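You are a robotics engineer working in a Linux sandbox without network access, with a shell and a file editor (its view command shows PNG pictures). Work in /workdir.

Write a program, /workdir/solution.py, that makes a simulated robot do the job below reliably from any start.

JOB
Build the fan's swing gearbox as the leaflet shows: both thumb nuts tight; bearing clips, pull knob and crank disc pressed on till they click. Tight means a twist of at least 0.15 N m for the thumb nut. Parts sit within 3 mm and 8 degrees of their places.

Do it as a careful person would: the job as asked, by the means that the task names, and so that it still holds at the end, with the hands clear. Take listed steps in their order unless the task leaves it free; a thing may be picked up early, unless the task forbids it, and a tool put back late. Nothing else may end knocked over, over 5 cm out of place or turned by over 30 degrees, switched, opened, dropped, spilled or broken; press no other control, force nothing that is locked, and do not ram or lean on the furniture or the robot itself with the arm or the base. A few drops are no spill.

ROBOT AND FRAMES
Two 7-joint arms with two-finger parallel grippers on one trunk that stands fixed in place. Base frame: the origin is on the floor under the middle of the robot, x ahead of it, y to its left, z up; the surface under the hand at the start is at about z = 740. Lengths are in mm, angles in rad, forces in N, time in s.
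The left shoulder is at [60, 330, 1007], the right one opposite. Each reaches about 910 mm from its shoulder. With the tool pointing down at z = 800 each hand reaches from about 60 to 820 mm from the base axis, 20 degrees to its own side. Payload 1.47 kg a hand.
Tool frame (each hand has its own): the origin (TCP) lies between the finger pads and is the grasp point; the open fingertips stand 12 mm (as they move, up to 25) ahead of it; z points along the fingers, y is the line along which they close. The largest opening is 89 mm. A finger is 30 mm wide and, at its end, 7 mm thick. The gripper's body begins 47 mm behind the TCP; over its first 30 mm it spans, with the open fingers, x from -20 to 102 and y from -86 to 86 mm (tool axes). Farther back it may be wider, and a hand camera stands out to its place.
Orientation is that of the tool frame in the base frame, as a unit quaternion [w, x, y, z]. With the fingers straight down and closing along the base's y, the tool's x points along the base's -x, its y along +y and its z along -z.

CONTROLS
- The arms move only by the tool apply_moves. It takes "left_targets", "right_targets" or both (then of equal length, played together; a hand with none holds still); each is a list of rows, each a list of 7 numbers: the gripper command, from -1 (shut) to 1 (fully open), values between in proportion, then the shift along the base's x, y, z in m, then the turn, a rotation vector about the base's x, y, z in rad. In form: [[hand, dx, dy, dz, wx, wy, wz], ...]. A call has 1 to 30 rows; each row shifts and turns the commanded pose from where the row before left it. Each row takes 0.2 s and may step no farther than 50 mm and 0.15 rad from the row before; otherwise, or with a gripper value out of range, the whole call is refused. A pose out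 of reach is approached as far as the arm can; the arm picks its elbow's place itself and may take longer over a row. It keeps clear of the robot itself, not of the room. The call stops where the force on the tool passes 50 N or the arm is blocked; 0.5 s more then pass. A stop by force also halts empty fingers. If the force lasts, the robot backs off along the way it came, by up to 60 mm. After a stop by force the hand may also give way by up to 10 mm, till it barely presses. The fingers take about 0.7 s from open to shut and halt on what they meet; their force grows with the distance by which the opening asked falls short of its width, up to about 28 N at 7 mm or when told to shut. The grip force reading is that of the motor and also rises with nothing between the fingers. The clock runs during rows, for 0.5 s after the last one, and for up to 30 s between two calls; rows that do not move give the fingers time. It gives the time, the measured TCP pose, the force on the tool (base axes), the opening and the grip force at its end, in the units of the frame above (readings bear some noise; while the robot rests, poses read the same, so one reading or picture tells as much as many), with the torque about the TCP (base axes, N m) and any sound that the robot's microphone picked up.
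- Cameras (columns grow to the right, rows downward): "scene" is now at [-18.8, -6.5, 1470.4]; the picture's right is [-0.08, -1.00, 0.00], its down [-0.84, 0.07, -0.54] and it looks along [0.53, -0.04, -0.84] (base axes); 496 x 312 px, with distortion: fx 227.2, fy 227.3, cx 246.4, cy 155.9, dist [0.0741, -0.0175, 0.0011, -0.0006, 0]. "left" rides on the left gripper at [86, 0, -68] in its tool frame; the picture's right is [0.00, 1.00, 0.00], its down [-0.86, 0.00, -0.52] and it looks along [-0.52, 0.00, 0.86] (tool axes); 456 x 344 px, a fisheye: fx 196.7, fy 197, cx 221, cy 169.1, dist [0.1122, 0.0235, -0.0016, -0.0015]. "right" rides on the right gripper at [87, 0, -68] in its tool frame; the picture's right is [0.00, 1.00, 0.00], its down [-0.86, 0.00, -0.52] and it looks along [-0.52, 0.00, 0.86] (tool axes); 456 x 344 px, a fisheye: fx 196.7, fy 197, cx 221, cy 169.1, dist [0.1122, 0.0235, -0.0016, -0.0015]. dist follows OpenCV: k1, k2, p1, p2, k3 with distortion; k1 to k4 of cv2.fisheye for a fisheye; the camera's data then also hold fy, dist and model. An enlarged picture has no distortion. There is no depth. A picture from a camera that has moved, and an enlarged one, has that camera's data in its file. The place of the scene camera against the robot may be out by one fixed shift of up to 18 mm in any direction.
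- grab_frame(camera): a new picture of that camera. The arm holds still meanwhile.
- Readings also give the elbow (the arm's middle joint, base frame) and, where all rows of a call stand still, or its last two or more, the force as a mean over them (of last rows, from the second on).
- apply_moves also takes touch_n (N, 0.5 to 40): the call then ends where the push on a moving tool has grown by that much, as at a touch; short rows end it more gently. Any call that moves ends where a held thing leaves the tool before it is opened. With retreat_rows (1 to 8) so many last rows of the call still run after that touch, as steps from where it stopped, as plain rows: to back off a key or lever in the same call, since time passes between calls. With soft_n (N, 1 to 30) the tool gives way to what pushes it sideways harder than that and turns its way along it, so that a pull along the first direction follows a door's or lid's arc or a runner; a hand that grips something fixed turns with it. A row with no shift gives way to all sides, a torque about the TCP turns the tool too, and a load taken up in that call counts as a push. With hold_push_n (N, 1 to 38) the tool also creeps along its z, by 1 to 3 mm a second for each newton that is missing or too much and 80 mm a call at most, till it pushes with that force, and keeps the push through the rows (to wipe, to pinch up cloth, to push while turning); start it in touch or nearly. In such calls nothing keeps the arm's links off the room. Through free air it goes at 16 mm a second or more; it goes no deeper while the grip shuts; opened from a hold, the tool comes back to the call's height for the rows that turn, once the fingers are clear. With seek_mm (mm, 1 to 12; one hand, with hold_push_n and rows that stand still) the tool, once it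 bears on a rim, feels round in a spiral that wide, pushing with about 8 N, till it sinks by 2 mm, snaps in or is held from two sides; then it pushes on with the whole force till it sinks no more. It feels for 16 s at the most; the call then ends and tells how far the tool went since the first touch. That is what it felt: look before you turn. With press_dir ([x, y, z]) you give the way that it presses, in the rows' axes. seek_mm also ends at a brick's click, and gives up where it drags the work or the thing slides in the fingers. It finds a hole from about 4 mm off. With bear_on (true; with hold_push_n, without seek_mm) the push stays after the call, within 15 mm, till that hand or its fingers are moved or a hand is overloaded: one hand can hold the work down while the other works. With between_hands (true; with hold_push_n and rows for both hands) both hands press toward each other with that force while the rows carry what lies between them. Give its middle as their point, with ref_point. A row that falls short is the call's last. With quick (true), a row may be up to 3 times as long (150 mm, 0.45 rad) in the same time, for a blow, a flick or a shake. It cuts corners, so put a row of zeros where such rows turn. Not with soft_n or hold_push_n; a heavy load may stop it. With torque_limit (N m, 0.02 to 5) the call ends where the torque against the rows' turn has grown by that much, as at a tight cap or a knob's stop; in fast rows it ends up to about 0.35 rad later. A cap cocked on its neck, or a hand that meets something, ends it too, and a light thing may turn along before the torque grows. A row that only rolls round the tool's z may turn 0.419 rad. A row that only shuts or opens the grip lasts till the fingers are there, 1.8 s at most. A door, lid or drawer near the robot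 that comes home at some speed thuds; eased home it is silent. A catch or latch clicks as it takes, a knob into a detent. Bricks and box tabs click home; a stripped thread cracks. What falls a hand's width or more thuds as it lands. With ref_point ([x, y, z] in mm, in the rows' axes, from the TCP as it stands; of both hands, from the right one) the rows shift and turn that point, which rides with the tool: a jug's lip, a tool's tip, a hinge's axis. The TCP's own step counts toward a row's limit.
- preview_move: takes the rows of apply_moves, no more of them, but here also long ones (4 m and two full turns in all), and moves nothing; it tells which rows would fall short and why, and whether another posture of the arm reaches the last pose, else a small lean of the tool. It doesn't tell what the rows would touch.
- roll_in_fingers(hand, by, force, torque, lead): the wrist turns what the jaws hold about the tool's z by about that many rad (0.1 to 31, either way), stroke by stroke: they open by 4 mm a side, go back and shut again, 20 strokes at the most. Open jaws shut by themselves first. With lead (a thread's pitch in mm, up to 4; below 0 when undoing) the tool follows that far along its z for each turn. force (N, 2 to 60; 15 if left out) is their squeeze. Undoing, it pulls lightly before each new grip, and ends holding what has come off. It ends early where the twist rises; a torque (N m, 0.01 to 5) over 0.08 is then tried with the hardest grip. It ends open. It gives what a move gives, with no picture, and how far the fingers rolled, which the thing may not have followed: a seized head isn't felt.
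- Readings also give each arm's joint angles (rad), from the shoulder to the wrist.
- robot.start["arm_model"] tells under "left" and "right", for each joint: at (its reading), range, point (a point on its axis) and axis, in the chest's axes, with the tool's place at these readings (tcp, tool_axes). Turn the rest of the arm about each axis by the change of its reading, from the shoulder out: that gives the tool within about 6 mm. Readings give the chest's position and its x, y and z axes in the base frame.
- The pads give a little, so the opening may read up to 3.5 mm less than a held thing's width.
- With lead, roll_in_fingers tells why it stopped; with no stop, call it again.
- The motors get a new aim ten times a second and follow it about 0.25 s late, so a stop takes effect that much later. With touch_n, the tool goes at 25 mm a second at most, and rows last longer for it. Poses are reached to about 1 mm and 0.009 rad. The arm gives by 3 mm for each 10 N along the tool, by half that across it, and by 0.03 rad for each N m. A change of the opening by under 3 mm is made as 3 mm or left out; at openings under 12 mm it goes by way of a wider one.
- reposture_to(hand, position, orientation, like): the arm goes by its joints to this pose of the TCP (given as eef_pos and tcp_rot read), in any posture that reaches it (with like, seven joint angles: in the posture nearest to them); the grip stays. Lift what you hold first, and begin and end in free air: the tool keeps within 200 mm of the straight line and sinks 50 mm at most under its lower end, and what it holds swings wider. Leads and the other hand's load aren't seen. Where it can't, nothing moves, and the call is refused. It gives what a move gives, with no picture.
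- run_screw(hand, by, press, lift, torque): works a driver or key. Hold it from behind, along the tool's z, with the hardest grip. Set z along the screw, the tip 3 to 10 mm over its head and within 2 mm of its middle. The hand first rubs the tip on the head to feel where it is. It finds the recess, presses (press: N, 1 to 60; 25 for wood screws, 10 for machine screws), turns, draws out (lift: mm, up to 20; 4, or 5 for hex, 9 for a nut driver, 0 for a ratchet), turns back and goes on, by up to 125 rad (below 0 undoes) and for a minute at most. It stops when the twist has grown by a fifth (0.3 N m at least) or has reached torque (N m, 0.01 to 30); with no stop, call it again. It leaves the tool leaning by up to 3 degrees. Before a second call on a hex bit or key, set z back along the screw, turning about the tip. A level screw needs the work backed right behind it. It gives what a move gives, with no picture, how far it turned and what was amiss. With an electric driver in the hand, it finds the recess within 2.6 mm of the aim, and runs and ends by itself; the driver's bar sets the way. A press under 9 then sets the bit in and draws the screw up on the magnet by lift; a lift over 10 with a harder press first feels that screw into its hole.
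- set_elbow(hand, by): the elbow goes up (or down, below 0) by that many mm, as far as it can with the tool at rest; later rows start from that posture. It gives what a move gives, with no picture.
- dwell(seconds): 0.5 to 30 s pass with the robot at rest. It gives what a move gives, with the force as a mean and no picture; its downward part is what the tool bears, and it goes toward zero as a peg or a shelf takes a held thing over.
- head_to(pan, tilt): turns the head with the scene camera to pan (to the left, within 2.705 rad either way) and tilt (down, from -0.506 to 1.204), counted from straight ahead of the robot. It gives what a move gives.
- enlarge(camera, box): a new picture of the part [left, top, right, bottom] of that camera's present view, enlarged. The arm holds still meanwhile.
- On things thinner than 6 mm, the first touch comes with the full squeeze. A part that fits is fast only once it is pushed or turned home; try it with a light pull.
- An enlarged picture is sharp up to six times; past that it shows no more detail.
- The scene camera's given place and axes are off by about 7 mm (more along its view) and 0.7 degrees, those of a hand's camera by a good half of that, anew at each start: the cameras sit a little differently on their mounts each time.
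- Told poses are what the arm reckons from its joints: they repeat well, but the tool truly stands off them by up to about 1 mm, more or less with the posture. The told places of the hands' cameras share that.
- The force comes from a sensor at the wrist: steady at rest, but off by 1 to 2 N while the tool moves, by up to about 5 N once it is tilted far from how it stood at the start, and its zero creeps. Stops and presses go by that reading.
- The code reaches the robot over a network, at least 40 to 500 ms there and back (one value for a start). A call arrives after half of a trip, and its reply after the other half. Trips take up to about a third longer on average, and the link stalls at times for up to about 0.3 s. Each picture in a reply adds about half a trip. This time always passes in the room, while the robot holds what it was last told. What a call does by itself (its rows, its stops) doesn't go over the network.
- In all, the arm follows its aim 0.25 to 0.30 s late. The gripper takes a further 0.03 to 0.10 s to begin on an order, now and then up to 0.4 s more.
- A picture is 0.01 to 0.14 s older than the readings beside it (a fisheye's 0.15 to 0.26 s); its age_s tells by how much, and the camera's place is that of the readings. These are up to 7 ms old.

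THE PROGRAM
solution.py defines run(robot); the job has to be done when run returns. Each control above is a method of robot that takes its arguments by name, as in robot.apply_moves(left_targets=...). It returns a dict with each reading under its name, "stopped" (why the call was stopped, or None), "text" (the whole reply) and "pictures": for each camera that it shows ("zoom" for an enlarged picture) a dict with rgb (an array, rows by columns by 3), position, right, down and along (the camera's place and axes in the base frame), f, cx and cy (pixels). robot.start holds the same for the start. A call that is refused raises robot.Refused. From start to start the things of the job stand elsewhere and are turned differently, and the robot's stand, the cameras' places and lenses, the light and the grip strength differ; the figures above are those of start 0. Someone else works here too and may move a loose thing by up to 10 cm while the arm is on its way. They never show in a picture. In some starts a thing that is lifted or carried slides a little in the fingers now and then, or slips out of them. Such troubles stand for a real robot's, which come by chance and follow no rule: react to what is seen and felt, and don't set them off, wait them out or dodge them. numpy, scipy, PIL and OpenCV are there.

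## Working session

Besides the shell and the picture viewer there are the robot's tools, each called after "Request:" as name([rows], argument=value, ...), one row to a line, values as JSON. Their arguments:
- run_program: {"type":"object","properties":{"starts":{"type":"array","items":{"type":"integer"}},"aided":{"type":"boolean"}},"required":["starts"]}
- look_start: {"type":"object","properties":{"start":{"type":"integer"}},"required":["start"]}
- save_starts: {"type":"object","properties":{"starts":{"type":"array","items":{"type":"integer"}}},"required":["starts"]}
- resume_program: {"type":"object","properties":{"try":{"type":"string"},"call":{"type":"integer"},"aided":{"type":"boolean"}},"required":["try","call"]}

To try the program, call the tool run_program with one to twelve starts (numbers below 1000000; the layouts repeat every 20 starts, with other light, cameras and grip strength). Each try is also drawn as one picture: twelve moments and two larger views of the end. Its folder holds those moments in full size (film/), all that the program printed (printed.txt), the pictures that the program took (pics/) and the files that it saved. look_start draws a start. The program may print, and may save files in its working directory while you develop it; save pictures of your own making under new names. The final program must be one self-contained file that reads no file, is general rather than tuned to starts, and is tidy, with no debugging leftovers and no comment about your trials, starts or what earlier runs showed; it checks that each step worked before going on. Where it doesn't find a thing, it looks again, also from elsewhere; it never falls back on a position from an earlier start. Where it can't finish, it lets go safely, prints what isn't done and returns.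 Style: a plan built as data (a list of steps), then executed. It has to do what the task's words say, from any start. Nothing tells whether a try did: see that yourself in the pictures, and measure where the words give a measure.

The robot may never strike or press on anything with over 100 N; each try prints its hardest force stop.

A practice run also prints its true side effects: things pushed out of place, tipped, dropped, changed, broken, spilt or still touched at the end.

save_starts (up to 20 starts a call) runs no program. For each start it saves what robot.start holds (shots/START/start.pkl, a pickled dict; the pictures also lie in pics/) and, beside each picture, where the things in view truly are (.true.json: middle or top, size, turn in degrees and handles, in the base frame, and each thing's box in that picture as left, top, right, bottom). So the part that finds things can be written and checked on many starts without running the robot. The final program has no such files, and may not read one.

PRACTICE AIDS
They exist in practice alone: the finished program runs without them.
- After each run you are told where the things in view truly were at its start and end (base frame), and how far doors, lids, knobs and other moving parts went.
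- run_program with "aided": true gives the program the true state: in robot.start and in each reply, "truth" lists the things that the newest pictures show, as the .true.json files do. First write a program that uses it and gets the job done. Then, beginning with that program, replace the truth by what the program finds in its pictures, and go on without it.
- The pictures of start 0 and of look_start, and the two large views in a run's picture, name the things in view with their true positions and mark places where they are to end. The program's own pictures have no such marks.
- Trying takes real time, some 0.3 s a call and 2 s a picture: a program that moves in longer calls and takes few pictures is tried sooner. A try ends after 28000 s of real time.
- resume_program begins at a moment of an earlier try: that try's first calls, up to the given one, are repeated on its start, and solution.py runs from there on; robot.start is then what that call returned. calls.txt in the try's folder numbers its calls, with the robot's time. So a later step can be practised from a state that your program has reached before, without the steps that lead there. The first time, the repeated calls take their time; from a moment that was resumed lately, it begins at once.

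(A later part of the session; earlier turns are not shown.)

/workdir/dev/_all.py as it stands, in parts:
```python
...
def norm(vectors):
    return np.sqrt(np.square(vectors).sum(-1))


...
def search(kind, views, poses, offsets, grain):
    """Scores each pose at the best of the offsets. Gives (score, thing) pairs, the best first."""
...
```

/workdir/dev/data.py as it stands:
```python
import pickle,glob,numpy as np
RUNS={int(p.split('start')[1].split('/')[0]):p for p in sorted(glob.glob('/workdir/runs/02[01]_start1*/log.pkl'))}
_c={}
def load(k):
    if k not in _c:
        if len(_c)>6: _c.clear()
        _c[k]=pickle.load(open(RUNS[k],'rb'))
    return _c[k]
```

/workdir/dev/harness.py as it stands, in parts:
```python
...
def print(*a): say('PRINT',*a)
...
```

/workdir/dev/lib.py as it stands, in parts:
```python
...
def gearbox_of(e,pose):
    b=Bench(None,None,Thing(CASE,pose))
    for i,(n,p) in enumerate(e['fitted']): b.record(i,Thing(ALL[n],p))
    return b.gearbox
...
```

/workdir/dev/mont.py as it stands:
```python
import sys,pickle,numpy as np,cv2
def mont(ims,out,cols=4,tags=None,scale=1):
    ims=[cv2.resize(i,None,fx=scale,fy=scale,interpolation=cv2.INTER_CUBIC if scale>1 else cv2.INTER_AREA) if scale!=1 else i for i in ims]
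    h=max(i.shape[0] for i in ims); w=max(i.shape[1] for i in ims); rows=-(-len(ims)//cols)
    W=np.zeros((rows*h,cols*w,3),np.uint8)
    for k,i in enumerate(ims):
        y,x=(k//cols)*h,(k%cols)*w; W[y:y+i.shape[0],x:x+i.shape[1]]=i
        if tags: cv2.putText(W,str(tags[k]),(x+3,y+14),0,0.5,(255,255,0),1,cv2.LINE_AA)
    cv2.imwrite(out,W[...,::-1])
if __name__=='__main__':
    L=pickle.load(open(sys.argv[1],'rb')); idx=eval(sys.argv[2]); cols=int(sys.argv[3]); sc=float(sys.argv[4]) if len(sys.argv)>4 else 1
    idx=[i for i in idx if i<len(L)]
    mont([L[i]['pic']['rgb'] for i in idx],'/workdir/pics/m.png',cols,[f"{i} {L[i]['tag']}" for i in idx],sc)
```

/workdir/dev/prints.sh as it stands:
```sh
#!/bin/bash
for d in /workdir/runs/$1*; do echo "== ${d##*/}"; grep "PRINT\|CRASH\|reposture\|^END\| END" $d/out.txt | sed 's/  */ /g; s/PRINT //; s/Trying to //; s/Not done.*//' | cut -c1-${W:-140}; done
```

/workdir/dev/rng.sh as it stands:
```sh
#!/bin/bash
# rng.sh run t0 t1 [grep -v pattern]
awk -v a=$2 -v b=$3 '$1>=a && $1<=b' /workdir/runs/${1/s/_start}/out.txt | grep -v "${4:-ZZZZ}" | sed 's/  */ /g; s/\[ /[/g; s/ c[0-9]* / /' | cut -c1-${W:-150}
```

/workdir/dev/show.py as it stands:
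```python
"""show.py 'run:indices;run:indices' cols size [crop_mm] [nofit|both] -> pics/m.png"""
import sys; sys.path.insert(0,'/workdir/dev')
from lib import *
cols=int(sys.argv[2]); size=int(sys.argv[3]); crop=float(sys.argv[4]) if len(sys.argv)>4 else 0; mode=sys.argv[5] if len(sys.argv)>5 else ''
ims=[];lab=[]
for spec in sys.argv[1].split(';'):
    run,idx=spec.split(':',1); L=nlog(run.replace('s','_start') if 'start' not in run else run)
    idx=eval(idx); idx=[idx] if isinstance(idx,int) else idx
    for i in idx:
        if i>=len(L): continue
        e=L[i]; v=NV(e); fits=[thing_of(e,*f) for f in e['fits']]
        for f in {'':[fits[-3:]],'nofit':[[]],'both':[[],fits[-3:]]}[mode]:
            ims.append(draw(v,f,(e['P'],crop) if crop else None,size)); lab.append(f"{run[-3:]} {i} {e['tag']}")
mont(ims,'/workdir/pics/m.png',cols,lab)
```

```bash
cd /workdir && for s in 108 112 113 104 119; do grep "locate short brass" runs/025_start$s/out.txt | sed 's/  */ /g; s/\[ /[/g; s/ c[0-9]* / /' | awk -v s=$s '{print s,$0}' | cut -c1-160 | head -4; done
```

```text
108  332 v55 locate short brass axle at [509.9 177.2 767. ] lean 27 yaw -71.0 err [-2.1 6.2 2. ] ev [0.46 0.49 132.37] merit 3.0 no 3.0s
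108  340 v57 locate short brass axle at [512.2 213.9 776.2] lean 0 yaw -0.0 err [0.2 42.9 11.2] ev [0.58 -0.02 129.51] merit 1.8 no 1.7s
108  352 v59 locate short brass axle at [512.3 257.8 774.4] lean 0 yaw -0.0 err [0.3 86.8 9.4] ev [0.59 -0.01 129.57] merit 2.0 no 1.5s
108  706 v108 locate short brass axle at [427.2 52.4 789. ] lean 90 yaw -0.0 err [-84.8 -118.6 24. ] ev [0.51 0.06 178.84] merit 1.7 no 1.9s
112  346 v55 locate short brass axle at [617.7 219.5 767.1] lean 23 yaw -192.3 err [5.7 -1.5 2.1] ev [0.45 0.3 130.25] merit 1.9 no 3.4s
112  352 v57 locate short brass axle at [612. 263.6 777.5] lean 0 yaw 0.0 err [0. 42.6 12.5] ev [0.57 0.03 132.47] merit 2.0 no 1.4s
112  360 v59 locate short brass axle at [612.2 307.1 773.4] lean 0 yaw 0.0 err ? ev [0.58 0.07 113.39] merit 2.1 no 2.2s
112  676 v106 locate short brass axle at [530.4 102.9 775.5] lean 74 yaw 2.9 err ? ev [0.56 0.11 149.92] merit 2.3 no 1.8s
113  313 v41 locate short brass axle at [470.1 68.3 765.9] lean 27 yaw -140.9 err ? ev [0.32 0.17 133.45] merit 0.0 no 2.4s
113  365 v49 locate short brass axle at [595.3 109.7 757.1] lean 90 yaw 63.2 err ? ev [0.38 0.21 176.53] merit 1.0 no 1.1s
113  409 v53 locate short brass axle at [657.1 166.9 765.6] lean 23 yaw 41.4 err [-4.9 -4.1 0.6] ev [0.43 0.33 123.89] merit 1.8 no 0.5s
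113  420 v55 locate short brass axle at [662. 213.9 773.3] lean 0 yaw -0.0 err [0. 42.9 8.3] ev [0.52 0. 110.74] merit 1.2 no 0.6s
104  371 v53 locate short brass axle at [618.6 170.8 766. ] lean 24 yaw -187.6 err [6.6 -0.2 1. ] ev [0.41 0.28 138.7 ] merit 1.5 no 0.9s
104  377 v55 locate short brass axle at [612.4 215.3 776.7] lean 0 yaw -12.3 err [0.4 44.3 11.7] ev [0.46 -0.01 128.31] merit 0.5 no 2.3s
104  389 v57 locate short brass axle at [612. 259. 776.2] lean 0 yaw 85.4 err ? ev [0.51 -0.01 128.34] merit 1.1 no 0.6s
104  624 v98 locate short brass axle at [512.7 51.5 816.6] lean 0 yaw 0.0 err ? ev [0.36 0.27 111.52] merit 0.9 no 1.9s
119  420 v59 locate short brass axle at [713.8 165.3 766.2] lean 20 yaw -259.2 err [1.8 -5.7 1.2] ev [0.64 0.64 95.76] merit 4.7 OK 2.2s
119  784 v108 locate short brass axle at [718. 176. 766.3] lean 25 yaw -137.6 err [6. 5. 1.3] ev [0.49 0.37 117.78] merit 2.5 no 0.9s
119 1060 v145 locate short brass axle at [636.1 53.4 768.4] lean 90 yaw 0.6 err ? ev [0.55 0.11 136.73] merit 2.1 no 2.3s
119 1077 v148 locate short brass axle at [718. 175.9 767.1] lean 25 yaw -136.8 err [6. 4.9 2.1] ev [0.55 0.34 118.64] merit 3.0 no 0.6s
```

```bash
cd /workdir && dev/rng.sh 025s101 1140 1412 "review\|feel free\|track measure\|track glance" | grep -A70 "STEP put on the worm wheel"; dev/rng.sh 025s100 945 1110 "review\|feel free\| no " | grep "spacer"; python3 dev/show.py '025s101:205,206,207,208,209,210;025s100:266,267' 4 330 0
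```

```text
 959 v154 STEP put on the spacer real 1202 cpu 152
 959 v154 grasp gear spacer none 19.6s
 959 v154 grasp gear spacer none 15.3s
1051 v171 locate gear spacer at [417.7 -288.2 752. ] lean 26 yaw -259.3 err [-0.3 -368.2 -4. ] ev [0.51 0.63 14.03] merit 1.3 OK 0.9s
1051 v171 grasp gear spacer none 17.0s
1051 v171 grasp gear spacer none 15.5s
```

View /workdir/pics/m.png

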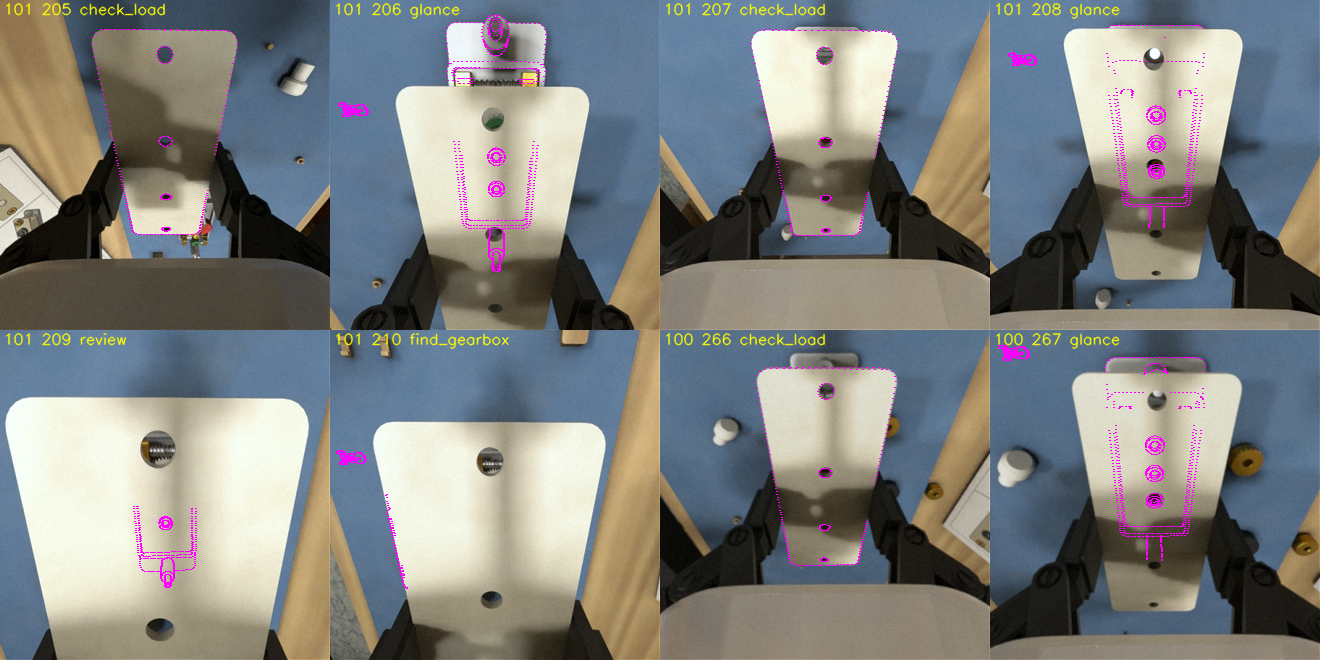

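```bash
cd /workdir && cat > dev/stats.py <<'EOF'
import re,glob,collections,sys,numpy as np
T=collections.defaultdict(list);F=collections.defaultdict(list);M=collections.defaultdict(list);GL=collections.defaultdict(list)
def vec(s): return np.array(s.split(),float)
for p in glob.glob('/workdir/runs/%s/out.txt'%sys.argv[1]):
    for l in open(p):
        m=re.search(r'(locate|track glance) (.*) at .* err \[(.*)\] ev \[(.*?)\]',l)
        if m:
            e=np.linalg.norm(vec(m[3])); v=vec(m[4]); c=v[0]+.5*v[1]
            if m[1]=='locate':
                if e<2.5: T[m[2]].append(c)
                elif e>15 and v[1]>.25: F[m[2]].append(c)
            elif e<2.5: GL[m[2]].append((c,v[1]))
        m=re.search(r'MEASURE (.*) (True|False) miss \[(.*)\] ang (\S*) ev \[(.*?)\]',l)
        if m: M[m[1]].append([*vec(m[5])[:2],np.linalg.norm(vec(m[3])[:2]),vec(m[3])[2],float(m[4])])
np.set_printoptions(precision=2,suppress=True,linewidth=200)
if 'l' in sys.argv[2]:
  for k in T: print('%-18s'%k,len(T[k]),'true',np.sort(T[k])[:3],'med %.2f'%np.median(T[k]),'false',np.sort(F[k])[::-1][:4],'glance',np.sort(GL[k],0)[:2].T.ravel() if GL[k] else '')
if 'm' in sys.argv[2]:
  for k in M: v=np.array(M[k]); print('%-18s'%k,len(v),'edges',np.sort(v[:,0])[:3],'col',np.sort(v[:,1])[:2],'xy',np.sort(v[:,2])[-2:],'z',v[:,3].min(),v[:,3].max(),'ang',v[:,4].max())
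EOF
python3 dev/stats.py '02[45]*' lm; dev/rng.sh 025s101 1100 1412 "review\|feel free\|track \|MEASURE\|opening" | grep -A70 "STEP put on the worm wheel" | cut -c1-120
```

```text
gear cover         22 true [1.07 1.21 1.22] med 1.31 false [0.92 0.45] glance [1.24 1.28 0.74 0.83]
large red gear     21 true [0.93 0.99 1.  ] med 1.07 false [] glance [1.02 1.03 0.61 0.66]
yellow double gear 20 true [0.9  0.9  0.91] med 0.98 false [] glance [0.83 0.9  0.5  0.59]
white worm wheel   27 true [0.87 0.89 0.89] med 0.95 false [0.59 0.59 0.58 0.56] glance [0.65 0.72 0.   0.  ]
crank disc         21 true [0.47 1.02 1.03] med 1.19 false [0.53 0.49 0.48 0.48] glance 
pull knob          22 true [0.99 1.04 1.04] med 1.19 false [] glance 
thumb nut          42 true [0.93 0.93 0.96] med 1.12 false [0.68 0.43] glance 
clutch sleeve      21 true [0.96 1.03 1.07] med 1.14 false [] glance [1.06 1.07 0.58 0.64]
bearing clip       54 true [0.91 0.92 0.92] med 1.11 false [0.43 0.4 ] glance [0.71 0.73 0.33 0.33]
short brass axle   10 true [1.02 1.04 1.1 ] med 1.16 false [0.68 0.55 0.46] glance [1.   1.18 0.5  0.7 ]
long steel axle    43 true [0.79 0.8  0.82] med 1.02 false [0.54 0.44 0.35 0.34] glance [0.78 0.81 0.32 0.33]
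steel worm         14 true [0.63 0.64 0.64] med 0.69 false [0.51 0.49 0.48 0.48] glance [0.58 0.6  0.34 0.4 ]
gear spacer        19 true [1.04 1.05 1.06] med 1.14 false [0.92 0.86 0.82 0.77] glance [1.02 1.12 0.52 0.63]
steel worm         14 edges [0.4  0.41 0.41] col [-0.03 -0.02] xy [0.98 1.03] z -0.5 0.7 ang 2.7
bearing clip       56 edges [0.2  0.33 0.39] col [-0.    0.17] xy [1.   2.02] z -1.6 2.2 ang 7.9
short brass axle   9 edges [0.57 0.75 0.75] col [0.7  0.71] xy [1.2  1.27] z -0.3 3.9 ang 4.5
long steel axle    16 edges [0.44 0.56 0.61] col [-0.08 -0.07] xy [0.22 0.86] z -0.5 0.6 ang 3.1
white worm wheel   3 edges [0.54 0.59 0.61] col [0.16 0.23] xy [0.54 0.61] z -0.0 0.2 ang 2.9
yellow double gear 3 edges [0.57 0.61 0.63] col [0.67 0.7 ] xy [0.54 0.73] z 0.2 0.7 ang 2.9
gear spacer        3 edges [0.65 0.67 0.75] col [0.44 0.53] xy [0.22 0.63] z -0.2 0.2 ang 1.7
large red gear     3 edges [0.62 0.66 0.68] col [0.74 0.76] xy [0.45 0.95] z 0.5 1.4 ang 2.0
clutch sleeve      3 edges [0.63 0.66 0.78] col [0.63 0.72] xy [0.41 0.71] z -0.1 0.2 ang 1.5
1132 v157 STEP put on the worm wheel real 1344 cpu 173
1132 v157 grasp white worm wheel 2.29 left w31 o45 pitch -0 tip [7.5 0. 3. ] tool [633.5 24.7 775.6] yaw -75 tilt 0 3.9s
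1152 v160 load [0.9 -0. 0.8] pitch -0.0 [0.6 0.37 175.34] err [-0.5 -1.1 -0.5]
1152 v160 goal [537. 66.3 790.8] yaw -90 tilt 0 lean 0 0.0s
1158 v162 load [0.1 -0.1 0.1] pitch 0.0 [0.57 -0.08 174.87] err [0.2 -0.3 -0.9]
1160 v164 load [0. 0. 0.] pitch 0.0 [0.66 -0.22 174.89] err [0.1 -0.3 -0.8]
1175 v166 STEP put on the double gear real 1391 cpu 179
1175 v166 grasp yellow double gear 1.44 left w33 o47 pitch -0 tip [3. 0. 8.3] tool [695.3 165.6 772.7] yaw -0 tilt 0 0.6
1200 v169 load [0.1 -0.2 0.1] pitch -0.0 [0.6 0.8 191.74] err [0. -0.4 0.4]
1200 v169 goal [537. 47.8 790.8] yaw -90 tilt 0 lean 0 0.0s
1214 v171 load [-0.2 0.1 -0.2] pitch -0.0 [0.65 0.82 191.4 ] err [-0.6 -0.2 0.2]
1217 v173 load [-0.2 0.1 -0.2] pitch -0.0 [0.64 0.79 191.4 ] err [-0.4 -0.1 0. ]
1223 v173 feel TOUCH part [-2. 0.1 22. ] low 10.1 miss [0.1 0.3 3. ] F [0.3 -1.1 1.4]
1230 v175 STEP put on the spacer real 1447 cpu 183
1230 v175 grasp gear spacer 1.14 left w13 o27 pitch -0 tip [7.5 0. 4.4] tool [433.8 429.7 777.3] yaw 75 tilt 0 0.9s
1253 v178 load [-0.4 -0.1 -0.4] pitch -0.0 [0.5 0.81 71.84] err [-0.2 -0.6 -0.3]
1253 v178 goal [536.7 16.7 786.6] yaw -90 tilt 0 lean 0 0.1s
1263 v180 load [0. 0.1 0. ] pitch 0.0 [0.41 0.3 71.84] err [-0.7 -0.1 0.1]
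1265 v182 load [-0.3 0. -0.2] pitch 0.0 [0.47 0.32 71.83] err [0.1 -0.4 -0.4]
1272 v182 feel TOUCH part [25.3 0.3 18.6] low 10.1 miss [0.2 0.1 3. ] F [0. -0.9 1.7]
1280 v184 STEP put on the red gear real 1501 cpu 186
1280 v184 grasp large red gear 1.09 left w39 o53 pitch 180 tip [3. 0. 9.] tool [401.6 -98.1 776.3] yaw 90 tilt 0 1.1s
1302 v187 load [0.1 -0. 0.1] pitch -0.0 [0.82 0.83 165.21] err [-0.7 -0.2 0.7]
1302 v187 goal [537.5 20.7 797.2] yaw 105 tilt 0 lean 0 0.0s
1309 v189 load [0.2 0. 0.2] pitch -0.0 [0.81 0.84 165.21] err [-0.7 -0.7 0.1]
1312 v191 load [-0.4 -0. -0.4] pitch -0.0 [0.79 0.83 165.2 ] err [-0.7 -0.5 0.3]
1318 v191 feel TOUCH part [25.5 -0. 31.5] low 27.4 miss [-0. -0.3 3.5] F [0.6 -0.7 2. ]
1326 v193 STEP put on the clutch sleeve real 1557 cpu 190
1326 v193 grasp clutch sleeve 6.41 left w16 o30 pitch -30 tip [-7.3 0. -0.9] tool [296.9 14.7 767.8] yaw -175 tilt 60 2.
1347 v196 load [0.3 0. 0.3] pitch 0.0 [0.74 0.43 70.31] err [-0.7 0.1 1.2]
1347 v196 goal [550.7 88.3 796.1] yaw -135 tilt -30 lean 0 0.1s
1357 v198 load [0. -0. 0.] pitch 0.0 [0.76 0.78 69.83] err [0.4 0.6 0.7]
1359 v200 load [-0.1 0. -0.1] pitch 0.0 [0.79 0.81 69.83] err [0.5 0.4 -0.2]
1365 v200 feel TOUCH part [-25.4 0.8 31.9] low 27.4 miss [0.7 -0. 3.2] F [0.4 -0.5 1.8]
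1376 v202 STEP put on the cover real 1623 cpu 195
1376 v202 grasp gear cover 0.50 right w59 o73 pitch -0 tip [0. 0. 11.3] tool [586.9 -175.1 780.3] yaw 90 tilt 0 0.5s
1398 v205 load [0.4 0.1 0.4] pitch -0.0 [0.9 0.87 447.98] err [0.1 -0.1 -0.7]
1398 v205 goal [536.4 48. 794.7] yaw -90 tilt 0 lean 0 0.0s
1408 v207 load [-0.4 0.1 -0.4] pitch 0.1 [0.84 0.66 449.96] err [-0.3 -0.3 -0.2]
1411 v208 PRINT Trying to put on the cover: the gearbox is not where it was.
```

```bash
cd /workdir && sed -i 's/b.record(i,Thing(ALL\[n\],p))/b.record(i,Thing(ALL[n],pose@p))/' dev/lib.py; grep -H "locate crank.*ev \[ *0.[0-4]" runs/025*/out.txt | grep "err \[ *-\?[0-2]\.[0-9 ] *-\?[0-2]\." | sed 's/  */ /g' | cut -c1-170; dev/rng.sh 025s104 1090 1150 "review" | grep wheel;  W=190; export W; dev/rng.sh 025s101 440 520 | grep -A12 "STEP put on the first b" | grep -v review; dev/rng.sh 025s101 1020 1100 | grep "grasp\|elbow\|repost\|goal"; dev/rng.sh 025s117 550 760 | grep "grasp\|elbow\|repost\|goal" | uniq -f2 | awk 'NR<5 || !/set_elbow/'
```

```text
runs/025_start101/out.txt:1468 c848 v214 locate crank disc at [514.1 -98.3 756.9] lean 0 yaw 89.3 err [ 0.1 -0.3 -0.1] ev [ 0.3 0.34 387.34] merit 1.3 no 12.9s
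1104 v183 STEP put on the worm wheel real 1282 cpu 220
1104 v183 grasp white worm wheel 2.31 left w31 o45 pitch -0 tip [7.5 0. 2. ] tool [304.8 234.4 774.6] yaw 176 tilt 0 3.8s
1116 v184 track glance white worm wheel at [313.3 233. 756.5] lean 0 yaw -183.5 err [1.3 0. 4.5] ev [0.5 0.55 269.97] moved [0.95 -0.92 0. ]
1124 v185 track glance white worm wheel at [313.3 232.6 756.5] lean 0 yaw -183.5 err [1.3 -0.4 4.5] ev [0.31 0.12 268.3 ] moved [0.06 -0.39 0. ]
1124 v185 PRINT Trying to put on the worm wheel: the white worm wheel is not where it was.
1136 v188 locate white worm wheel at [313.8 233.2 744.8] lean 168 yaw -195.2 err [1.8 0.2 -7.2] ev [0.55 0.54 438.01] merit 7.5 OK 1.4s
1136 v188 grasp white worm wheel none 0.1s
1136 v188 grasp white worm wheel 12.22 left w31 o45 pitch -113 tip [7.7 0. -4.2] tool [324.2 234.4 769.4] yaw -0 tilt 56 1.5s
1150 v189 track glance white worm wheel at [313.8 232.7 744.9] lean 168 yaw 0.2 err [1.8 -0.3 -7.1] ev [0.54 0.54 232.88] moved [-0.01 -0.47 0. ]
 455 v70 STEP put on the first bearing clip real 602 cpu 133
 455 v70 grasp bearing clip 5.84 left w19 o33 pitch -30 tip [-11.4 0. 2.6] tool [341.9 215.6 776.2] yaw 124 tilt 60 0.6s
 463 v71 track glance bearing clip at [351.8 201.1 752.3] lean 90 yaw -236.3 err [-0.2 0.1 0.3] ev [0.65 0.65 126.33] moved [-0.28 0.77 0. ]
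 466 v71 set_elbow left aim [341.6 216.4 843.3] yaw 124 tilt 60 is [341.8 217.4 843.4] yaw 124 tilt 21 [-1.89 1.23 1.82 2.93 -1.27 0.92 0.05] q7 -2.90
 467 v71 set_elbow left aim [341.6 216.4 843.3] yaw 124 tilt 60 is [341.6 217.2 843.4] yaw 124 tilt 21 [-1.89 1.23 1.82 2.93 -1.27 0.92 0.05] q7 -2.90
 469 v71 set_elbow left aim [341.6 216.4 843.3] yaw 124 tilt 60 is [341.6 217.2 843.4] yaw 124 tilt 21 [-1.89 1.23 1.82 2.93 -1.27 0.92 0.05] q7 -2.90
 471 v71 set_elbow left aim [341.6 216.4 843.3] yaw 124 tilt 60 is [341.6 217.2 843.4] yaw 124 tilt 21 [-1.89 1.23 1.82 2.93 -1.27 0.92 0.05] q7 -2.90
 476 v71 reposture_to left aim [380. 560. 1020.] yaw 124 tilt 21 is [380. 560.8 1019. ] yaw 123 tilt 22 [-2.05 1.55 2.16 2.07 -0.94 1.82 -0.77] q7 -1.93
 489 v71 set_elbow left aim [341.6 216.4 843.3] yaw 124 tilt 60 is [342.3 215.6 844. ] yaw 124 tilt 45 [0.02 -0.55 0.17 3.07 1.6 0.61 -2.19] q7 -2.90
 491 v71 set_elbow left aim [341.6 216.4 843.3] yaw 124 tilt 60 is [342.3 215.6 844. ] yaw 124 tilt 45 [0.02 -0.55 0.17 3.07 1.6 0.61 -2.19] q7 -2.90
 492 v71 set_elbow left aim [341.6 216.4 843.3] yaw 124 tilt 60 is [342.3 215.6 844. ] yaw 124 tilt 45 [0.02 -0.55 0.17 3.07 1.6 0.61 -2.19] q7 -2.90
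 494 v71 set_elbow left aim [341.6 216.4 843.3] yaw 124 tilt 60 is [342.3 215.6 844. ] yaw 124 tilt 45 [0.02 -0.55 0.17 3.07 1.6 0.61 -2.19] q7 -2.90
 495 v71 PRINT Trying to put on the first bearing clip: the left hand does not get to its goal.
1025 v145 goal [440.4 68. 790.2] yaw 45 tilt 48 lean 48 0.0s
1053 v148 grasp long steel axle 7.31 left w6 o20 pitch -30 tip [-10.1 0. 41. ] tool [402.5 30.9 773.4] yaw -136 tilt 60 1.6s
1053 v148 grasp long steel axle none 0.2s
1067 v149 set_elbow left aim [402.8 30.3 843.8] yaw -136 tilt 60 is [402.8 30.4 843.8] yaw -136 tilt 49 [3.06 -1.26 -1.59 2.09 -1.67 2.18 2.66] q7 2.51
1069 v149 set_elbow left aim [402.8 30.3 843.8] yaw -136 tilt 60 is [403.2 31.6 844.3] yaw -135 tilt 49 [3.06 -1.28 -1.58 2.08 -1.68 2.21 2.66] q7 2.51
1071 v149 set_elbow left aim [402.8 30.3 843.8] yaw -136 tilt 60 is [403.4 32.8 843.8] yaw -135 tilt 49 [3.06 -1.28 -1.59 2.09 -1.69 2.21 2.67] q7 2.51
1073 v149 set_elbow left aim [402.8 30.3 843.8] yaw -136 tilt 60 is [404.6 34. 844. ] yaw -135 tilt 49 [3.06 -1.29 -1.58 2.09 -1.69 2.21 2.67] q7 2.51
1079 v149 reposture_to left aim [380. 560. 1020.] yaw -135 tilt 49 is [379.2 559.6 1020.1] yaw -135 tilt 49 [0.9 -1.79 -0.87 2.82 -1.81 1.73 1.15] q7 -2.90
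 560 v89 grasp bearing clip 5.29 right w19 o33 pitch -30 tip [-11.4 0. 2.6] tool [394.1 209.3 776.2] yaw 162 tilt 60 0.1s
 585 v90 set_elbow right aim [393. 208.7 843.3] yaw 161 tilt 60 is [393. 209.3 843.6] yaw 161 tilt 50 [-1.19 -1.01 2.19 1.57 -0.15 0.88 1.72] q7 2.20
 587 v90 set_elbow right aim [393. 208.7 843.3] yaw 161 tilt 60 is [393.3 209. 843.4] yaw 161 tilt 53 [-1.59 -0.79 2.79 1.51 -0.79 1.08 2.08] q7 2.20
 589 v90 set_elbow right aim [393. 208.7 843.3] yaw 161 tilt 60 is [393.2 208.7 842.9] yaw 161 tilt 53 [-1.78 -0.76 3.05 1.5 -0.97 1.18 2.16] q7 2.20
 594 v90 reposture_to right aim [380. -560. 1020.] yaw 161 tilt 53 is [391.6 149.1 847. ] yaw 161 tilt 53 [-1.62 -0.6 2.83 1.8 -0.93 1.02 2.2 ] q7 -2.90
 611 v90 PRINT Trying to put on the second bearing clip: the right hand does not get to its goal.
 622 v93 grasp bearing clip 6.78 right w19 o33 pitch -30 tip [-11.4 0. 2.6] tool [393. 208.7 776.2] yaw 161 tilt 60 0.1s
 643 v94 reposture_to right aim [380. -560. 1020.] yaw 162 tilt 54 is [380.6 -560.7 1020.4] yaw 162 tilt 54 [0.25 -1.34 -1.08 2.82 -1.44 0.61 0.51] q7 -2.90
 660 v94 PRINT Trying to put on the second bearing clip: the right hand does not get to its goal.
 665 v95 grasp bearing clip 8.28 right w19 o33 pitch -30 tip [-11.4 0. 2.6] tool [393. 209. 776.2] yaw 161 tilt 60 0.2s
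 665 v95 grasp bearing clip none 0.8s
 686 v96 reposture_to right aim [380. -560. 1020.] yaw 162 tilt 54 is [379.6 -560.5 1019.9] yaw 161 tilt 54 [0.25 -1.34 -1.07 2.83 -1.44 0.62 0.52] q7 -2.90
 704 v96 PRINT Trying to put on the second bearing clip: the right hand does not get to its goal.
 710 v97 grasp bearing clip 9.79 right w19 o33 pitch -30 tip [-11.4 0. 2.6] tool [393.1 209.1 776.2] yaw 161 tilt 60 0.2s
 710 v97 grasp bearing clip 5.30 left w19 o33 pitch 75 tip [0.4 0. 13.2] tool [397.4 207.6 776.8] yaw -19 tilt -15 4.1s
 748 v100 goal [397.4 -56.5 775.6] yaw -105 tilt 57 lean 18 0.3s
```

```bash
cd /workdir && wc -l src/*.py dev/harness.py && cat src/a_base.py src/b_kin.py src/c_shape.py
```

```text
  119 src/a_base.py
   55 src/b_kin.py
  144 src/c_shape.py
  174 src/d_parts.py
  367 src/e_vision.py
  139 src/f_hand.py
  178 src/g_bench.py
  127 src/h_plan.py
  261 src/i_crew.py
  258 src/j_fit.py
   51 src/y_plan.py
   23 src/z_run.py
   97 dev/harness.py
 1993 total
"""Builds the fan's swing gearbox as its leaflet shows.

The job is the list PLAN at the end of this file. For each step the part is found with the
hand cameras, stood upright if need be, gripped, measured in the fingers, put in its seat by
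touch, and checked. Lengths are in mm, forces in N, angles in rad; poses are 4 x 4 matrices.
"""
import copy
import itertools
from dataclasses import dataclass, replace
from functools import cached_property, lru_cache

import cv2
import numpy as np
from scipy.optimize import least_squares
from scipy.spatial.transform import Rotation

DEG = np.pi / 180
X, Y, Z = np.eye(3)


class Setback(Exception):
    """One attempt at a step went wrong; the step may be tried again."""


class CannotFinish(Exception):
    """The job cannot go on."""


# ---------------------------------------------------------------- geometry

def turn(vector):
    """The pose that only turns, by a rotation vector."""
    pose = np.eye(4)
    pose[:3, :3] = cv2.Rodrigues(np.asarray(vector, float))[0]
    return pose


def shift(vector):
    """The pose that only shifts."""
    pose = np.eye(4)
    pose[:3, 3] = vector
    return pose


def inverse(pose):
    back = np.eye(4)
    back[:3, :3] = pose[:3, :3].T
    back[:3, 3] = -pose[:3, 3] @ pose[:3, :3]
    return back


def carry(pose, points):
    """Points of a pose's own frame, in the frame that the pose is given in."""
    return np.asarray(points, float) @ pose[:3, :3].T + pose[:3, 3]


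def rotvec(pose):
    return Rotation.from_matrix(pose[:3, :3]).as_rotvec()


def norm(vectors):
    return np.sqrt(np.square(vectors).sum(-1))


def unit(vectors):
    return vectors / (norm(vectors)[..., None] + 1e-12)


def wrap(angle):
    return (angle + np.pi) % (2 * np.pi) - np.pi


def heading(vector):
    return np.arctan2(vector[1], vector[0])


def angle_between(a, b):
    return np.arctan2(norm(np.cross(a, b)), np.dot(a, b))


def swing(a, b):
    """The smallest turn that brings direction a to direction b."""
    axis = np.cross(a, b)
    if norm(axis) < 1e-6:
        axis = np.cross(a, np.eye(3)[np.argmin(np.abs(a))])
    return turn(unit(axis) * angle_between(a, b))


def with_point_at(pose, point, place):
    """The pose shifted so that a point of its own frame comes to a place."""
    return shift(np.asarray(place, float) - carry(pose, point)) @ pose


def attitude(yaw, tilt=0.0):
    """The tool pointing down. At yaw 0 its camera is on the robot's side; tilt raises the camera."""
    return turn(Z * yaw) @ turn(Y * (np.pi + tilt))


def yaw_of(tool):
    return heading(np.cross(tool[:3, 1], Z))


def tilt_of(tool):
    return np.arctan2(tool[..., 2, 0], -tool[..., 2, 2])


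def upright(tool, z):
    """The tool pointing straight down, moved to a height."""
    return shift([*tool[:2, 3], z]) @ attitude(yaw_of(tool))


def grid(half, step):
    """Offsets that fill a box of the given half sizes."""
    return np.stack(np.meshgrid(*[np.arange(-(h // step), h // step + 1) * step for h in half]), -1).reshape(-1, 3)


SPINS = np.array([turn(Z * 15 * DEG * k) for k in range(24)])


# ---------------------------------------------------------------- the arms' reach
# Written for the right arm; the left one is its mirror image.

SHOULDER = np.array([60.0, -330.0, 1007.0])
UPPER_ARM = np.array([52.5, 0.0, 293.0])
FOREARM = np.array([-77.5, 0.0, 342.5])
WRIST_TO_TOOL = np.array([-76.0, 0.0, 247.0])
MIRROR = {"right": np.eye(4), "left": np.diag([1.0, -1.0, 1.0, 1.0])}


def about(axis, angles):
    """One rotation matrix for each angle, about axis 1 (y) or 2 (z)."""
    a, b = (axis + 1) % 3, (axis + 2) % 3
    out = np.zeros((len(angles), 3, 3))
    out[:, axis, axis] = 1
    out[:, a, a] = out[:, b, b] = np.cos(angles)
    out[:, b, a] = np.sin(angles)
    out[:, a, b] = -np.sin(angles)
    return out


def posture(side, pose):
    """The strain of the easiest posture for a tool pose (inf out of reach), and its last joint's angle."""
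    pose = MIRROR[side] @ pose @ MIRROR[side]
    q7 = np.tile(np.linspace(-2.9, 2.9, 150), 2)
    flipped = np.arange(300) >= 150
    hand = pose[:3, :3] @ about(2, np.pi - q7)
    reach = pose[:3, 3] - hand @ WRIST_TO_TOOL - SHOULDER
    a, b = norm(UPPER_ARM), norm(FOREARM)
    bend = (norm(reach) ** 2 - a * a - b * b) / (2 * a * b)
    q4 = np.arccos(np.clip(bend, -1, 1)) + angle_between(UPPER_ARM, FOREARM)
    back4 = -(about(1, -q4) @ UPPER_ARM + FOREARM)
    back6 = -np.einsum("nij,ni->nj", hand, reach)
    sine = -back6[:, 1] / back4[:, 0]
    q5 = np.arcsin(np.clip(sine, -1, 1))
    q5 = wrap(np.where(flipped, np.pi - q5, q5))
    q6 = wrap(np.arctan2(np.cos(q5) * back4[:, 0], back4[:, 2]) - np.arctan2(back6[:, 0], back6[:, 2]))
    elbow = hand @ about(1, -q6) @ about(2, -q5) @ about(1, -q4) @ UPPER_ARM
    outward = unit(np.cross(reach, Z))
    swivel = np.arctan2((elbow * outward).sum(1), (elbow * np.cross(outward, unit(reach))).sum(1))
    slack = np.c_[q4 - 0.55, 3.159 - q4, q6 + 1.658, 3.054 - np.abs(q7)]
    strain = 2 * swivel ** 2 + 0.15 * q5 ** 2 + 8 * np.square(np.maximum(0.45 - slack, 0)).sum(1)
    valid = ((np.abs(bend) < 1) & (np.abs(sine) < 1) & (slack.min(1) > 0.08)
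             & (np.abs(swivel) < 0.8) & (np.abs(q5) < 2.4) & (reach[:, 2] + SHOULDER[2] > pose[2, 3] + 100))
    if tilt_of(pose) > 35 * DEG:
        before = posture("right", upright(pose, pose[2, 3] + 100))[1]
        valid &= (abs(before) > 0.5) & (q7 * before > 0)
    strain = np.where(valid, strain + (max(pose[1, 3] - 100, 0) / 100) ** 2, np.inf)
    return strain.min(), q7[strain.argmin()]


def wrist_place(side, pose, q7):
    return carry(pose @ MIRROR[side] @ turn(Z * (np.pi - q7)), -WRIST_TO_TOOL)


# ---------------------------------------------------------------- solid shapes

def strokes(start, end, spacing, soft=False):
    """A straight edge cut into pieces: rows of a piece's middle, its extent, and whether it looks soft."""
    count = 1 + int(norm(end - start) / spacing)
    middles = start + (np.arange(count)[:, None] + 0.5) / count * (end - start)
    return np.c_[middles, 0 * middles + (end - start) / count, np.full(count, soft)]


def arc_strokes(centre, radius, spacing, soft=False, first=0.0, span=2 * np.pi):
    """The same for a level arc."""
    count = 1 + int(span * max(radius / spacing, 2.5))
    angles = first + (np.arange(count) + 0.5) * span / count
    out = np.c_[np.cos(angles), np.sin(angles), 0 * angles] * radius
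    return np.c_[centre + out, np.cross(Z, out) * span / count, np.full(count, soft)]


class Lathe:
    """A solid of revolution about its z axis; outer and bore are lists of (z, radius), toothed one of radii."""

    def __init__(self, outer, bore=(), toothed=(), pose=np.eye(4), spacing=1.2):
        self.bore = np.array(bore, float).reshape(-1, 2)
        self.walls = [(z0, r0, z1, r1) for (z0, r0), (z1, r1) in zip(outer, outer[1:]) if z1 > z0]
        self.toothed = toothed
        self.pose = pose
        self.spacing = spacing
        rings = [*outer, *bore * (3 if toothed else 1)]
        self.rims = np.vstack([arc_strokes(Z * z, r - 0.5, 2 * spacing, True) if r in toothed
                               else arc_strokes(Z * z, r, spacing) for z, r in rings])
        self.hulls = [np.r_[arc_strokes(Z * z0, r0, 3), arc_strokes(Z * z1, r1, 3)][:, :3]
                      for z0, r0, z1, r1 in self.walls]

    def distance(self, points):
        """Roughly the signed distance of points from the surface."""
        radius, z = np.hypot(points[..., 0], points[..., 1]), points[..., 2]
        nearest = np.inf
        for z0, r0, z1, r1 in self.walls:
            wall = np.interp(z, (z0, z1), (r0, r1)) if r0 != r1 else r0 - 0.5 * (r0 in self.toothed)
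            nearest = np.minimum(nearest, corner_distance(radius - wall, np.maximum(z0 - z, z - z1)))
        if len(self.bore):
            nearest = np.maximum(nearest, np.interp(z, *self.bore.T, left=-9, right=-9) - radius)
        return nearest

    def edges(self, eye):
        """The rims, and the outline as seen from the eye, as strokes."""
        found = [self.rims]
        for z0, r0, z1, r1 in self.walls:
            cosine = (r0 + (r1 - r0) * (eye[2] - z0) / (z1 - z0)) / (norm(eye[:2]) + 1e-9)
            for sign in (-1, 1) if abs(cosine) < 1 and z1 - z0 > 1.5 else ():
                angle = heading(eye) + sign * np.arccos(cosine)
                out = np.array([np.cos(angle), np.sin(angle), 0])
                found.append(strokes(out * r0 + Z * z0, out * r1 + Z * z1, self.spacing, r0 in self.toothed))
        return np.vstack(found)


class Slab:
    """A box between the given x, y and z limits; its edges along z may be rounded, and it may be a mere wall."""

    QUADRANTS = np.array([[1, 1, 0], [-1, 1, 0], [-1, -1, 0], [1, -1, 0]])

    def __init__(self, xs, ys, zs, corner=0.0, wall=None, pose=np.eye(4), spacing=2.5):
        limits = np.array([xs, ys, zs], float)
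        self.middle = limits.mean(1)
        self.half = np.ptp(limits, axis=1) / 2
        self.corner = corner
        self.wall = wall
        self.pose = pose
        self.spacing = spacing
        self.centres = self.middle + self.QUADRANTS * (self.half - corner)
        self.rise = Z * self.half[2]
        rims = []
        for rise, radius in itertools.product((-self.rise, self.rise), (corner, corner - wall) if wall else (corner,)):
            for k, out in enumerate(np.array([X, Y, -X, -Y]) * radius):
                rims.append(strokes(self.centres[k - 1] + rise + out, self.centres[k] + rise + out, spacing))
                if radius:
                    rims.append(arc_strokes(self.centres[k] + rise, radius, spacing, False, k * np.pi / 2, np.pi / 2))
        self.rims = np.vstack(rims)
        self.hulls = [np.r_[self.rims[:, :3], self.centres - self.rise, self.centres + self.rise]]

    def distance(self, points):
        q = np.abs(points - self.middle) - self.half
        side = corner_distance(q[..., 0] + self.corner, q[..., 1] + self.corner) - self.corner
        return corner_distance(np.maximum(side, -side - self.wall) if self.wall else side, q[..., 2])

    def edges(self, eye):
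        found = [self.rims]
        for centre, quadrant in zip(self.centres, self.QUADRANTS):
            across = unit(np.array([centre[1] - eye[1], eye[0] - centre[0], 0]))
            if not self.corner or np.prod((across * quadrant)[:2]) >= 0:
                middle = centre + self.corner * np.abs(across) * quadrant
                found.append(strokes(middle - self.rise, middle + self.rise, self.spacing))
        return np.vstack(found)


def corner_distance(a, b):
    """The signed distance from a solid bounded by two square faces, from those to the faces."""
    return np.hypot(np.maximum(a, 0), np.maximum(b, 0)) + np.minimum(np.maximum(a, b), 0)


class Shape:
    """A union of solids."""

    RAY_STEPS = np.r_[np.arange(0.4, 4, 0.6), np.arange(4, 50, 1.7)]

    def __init__(self, *solids):
        self.solids = solids
        self.hulls = [carry(s.pose, hull) for s in solids for hull in s.hulls]
        self.points = np.vstack(self.hulls)
        self.middle = (self.points.min(0) + self.points.max(0)) / 2
        self.reach = norm(self.points - self.middle).max()
        self.bounds = []
        for solid in solids:
            points = carry(solid.pose, np.vstack(solid.hulls))
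            self.bounds.append(((points.min(0) + points.max(0)) / 2, np.ptp(points, axis=0) / 2))

    @cached_property
    def core(self):
        """Points that fill the shape."""
        points = self.middle + grid(np.ptp(self.points, axis=0) / 2, self.reach ** 0.5 / 2.2)
        return points[self.distance(points, 0) < 0]

    def distance(self, points, limit):
        """The signed distance of points from the shape, counted no further than the limit."""
        nearest = np.full(points.shape[:-1], float(limit))
        for solid, (middle, half) in zip(self.solids, self.bounds):
            near = (np.abs(points - middle) < half + limit).all(-1)
            if near.any():
                nearest[near] = np.minimum(nearest[near], solid.distance(carry(inverse(solid.pose), points[near])))
        return nearest

    def edges(self, eye):
        found = [(solid.pose, solid.edges(carry(inverse(solid.pose), eye))) for solid in self.solids]
        return np.vstack([np.hstack([carry(pose, rows[:, :3]), rows[:, 3:6] @ pose[:3, :3].T, rows[:, 6:]])
                          for pose, rows in found])

    def hides(self, points, eye):
        """Which of the points the shape hides from the eye."""
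        rays = unit(eye - points)
        entry = np.maximum(((self.middle - points) * rays).sum(1) - min(self.reach, 25), 0)
        entry[norm(points - self.middle) < self.reach + 1] = 0
        probes = points[:, None] + rays[:, None] * (entry[:, None] + self.RAY_STEPS)[..., None]
        return (self.distance(probes, 0) < -0.06).any(1)
```

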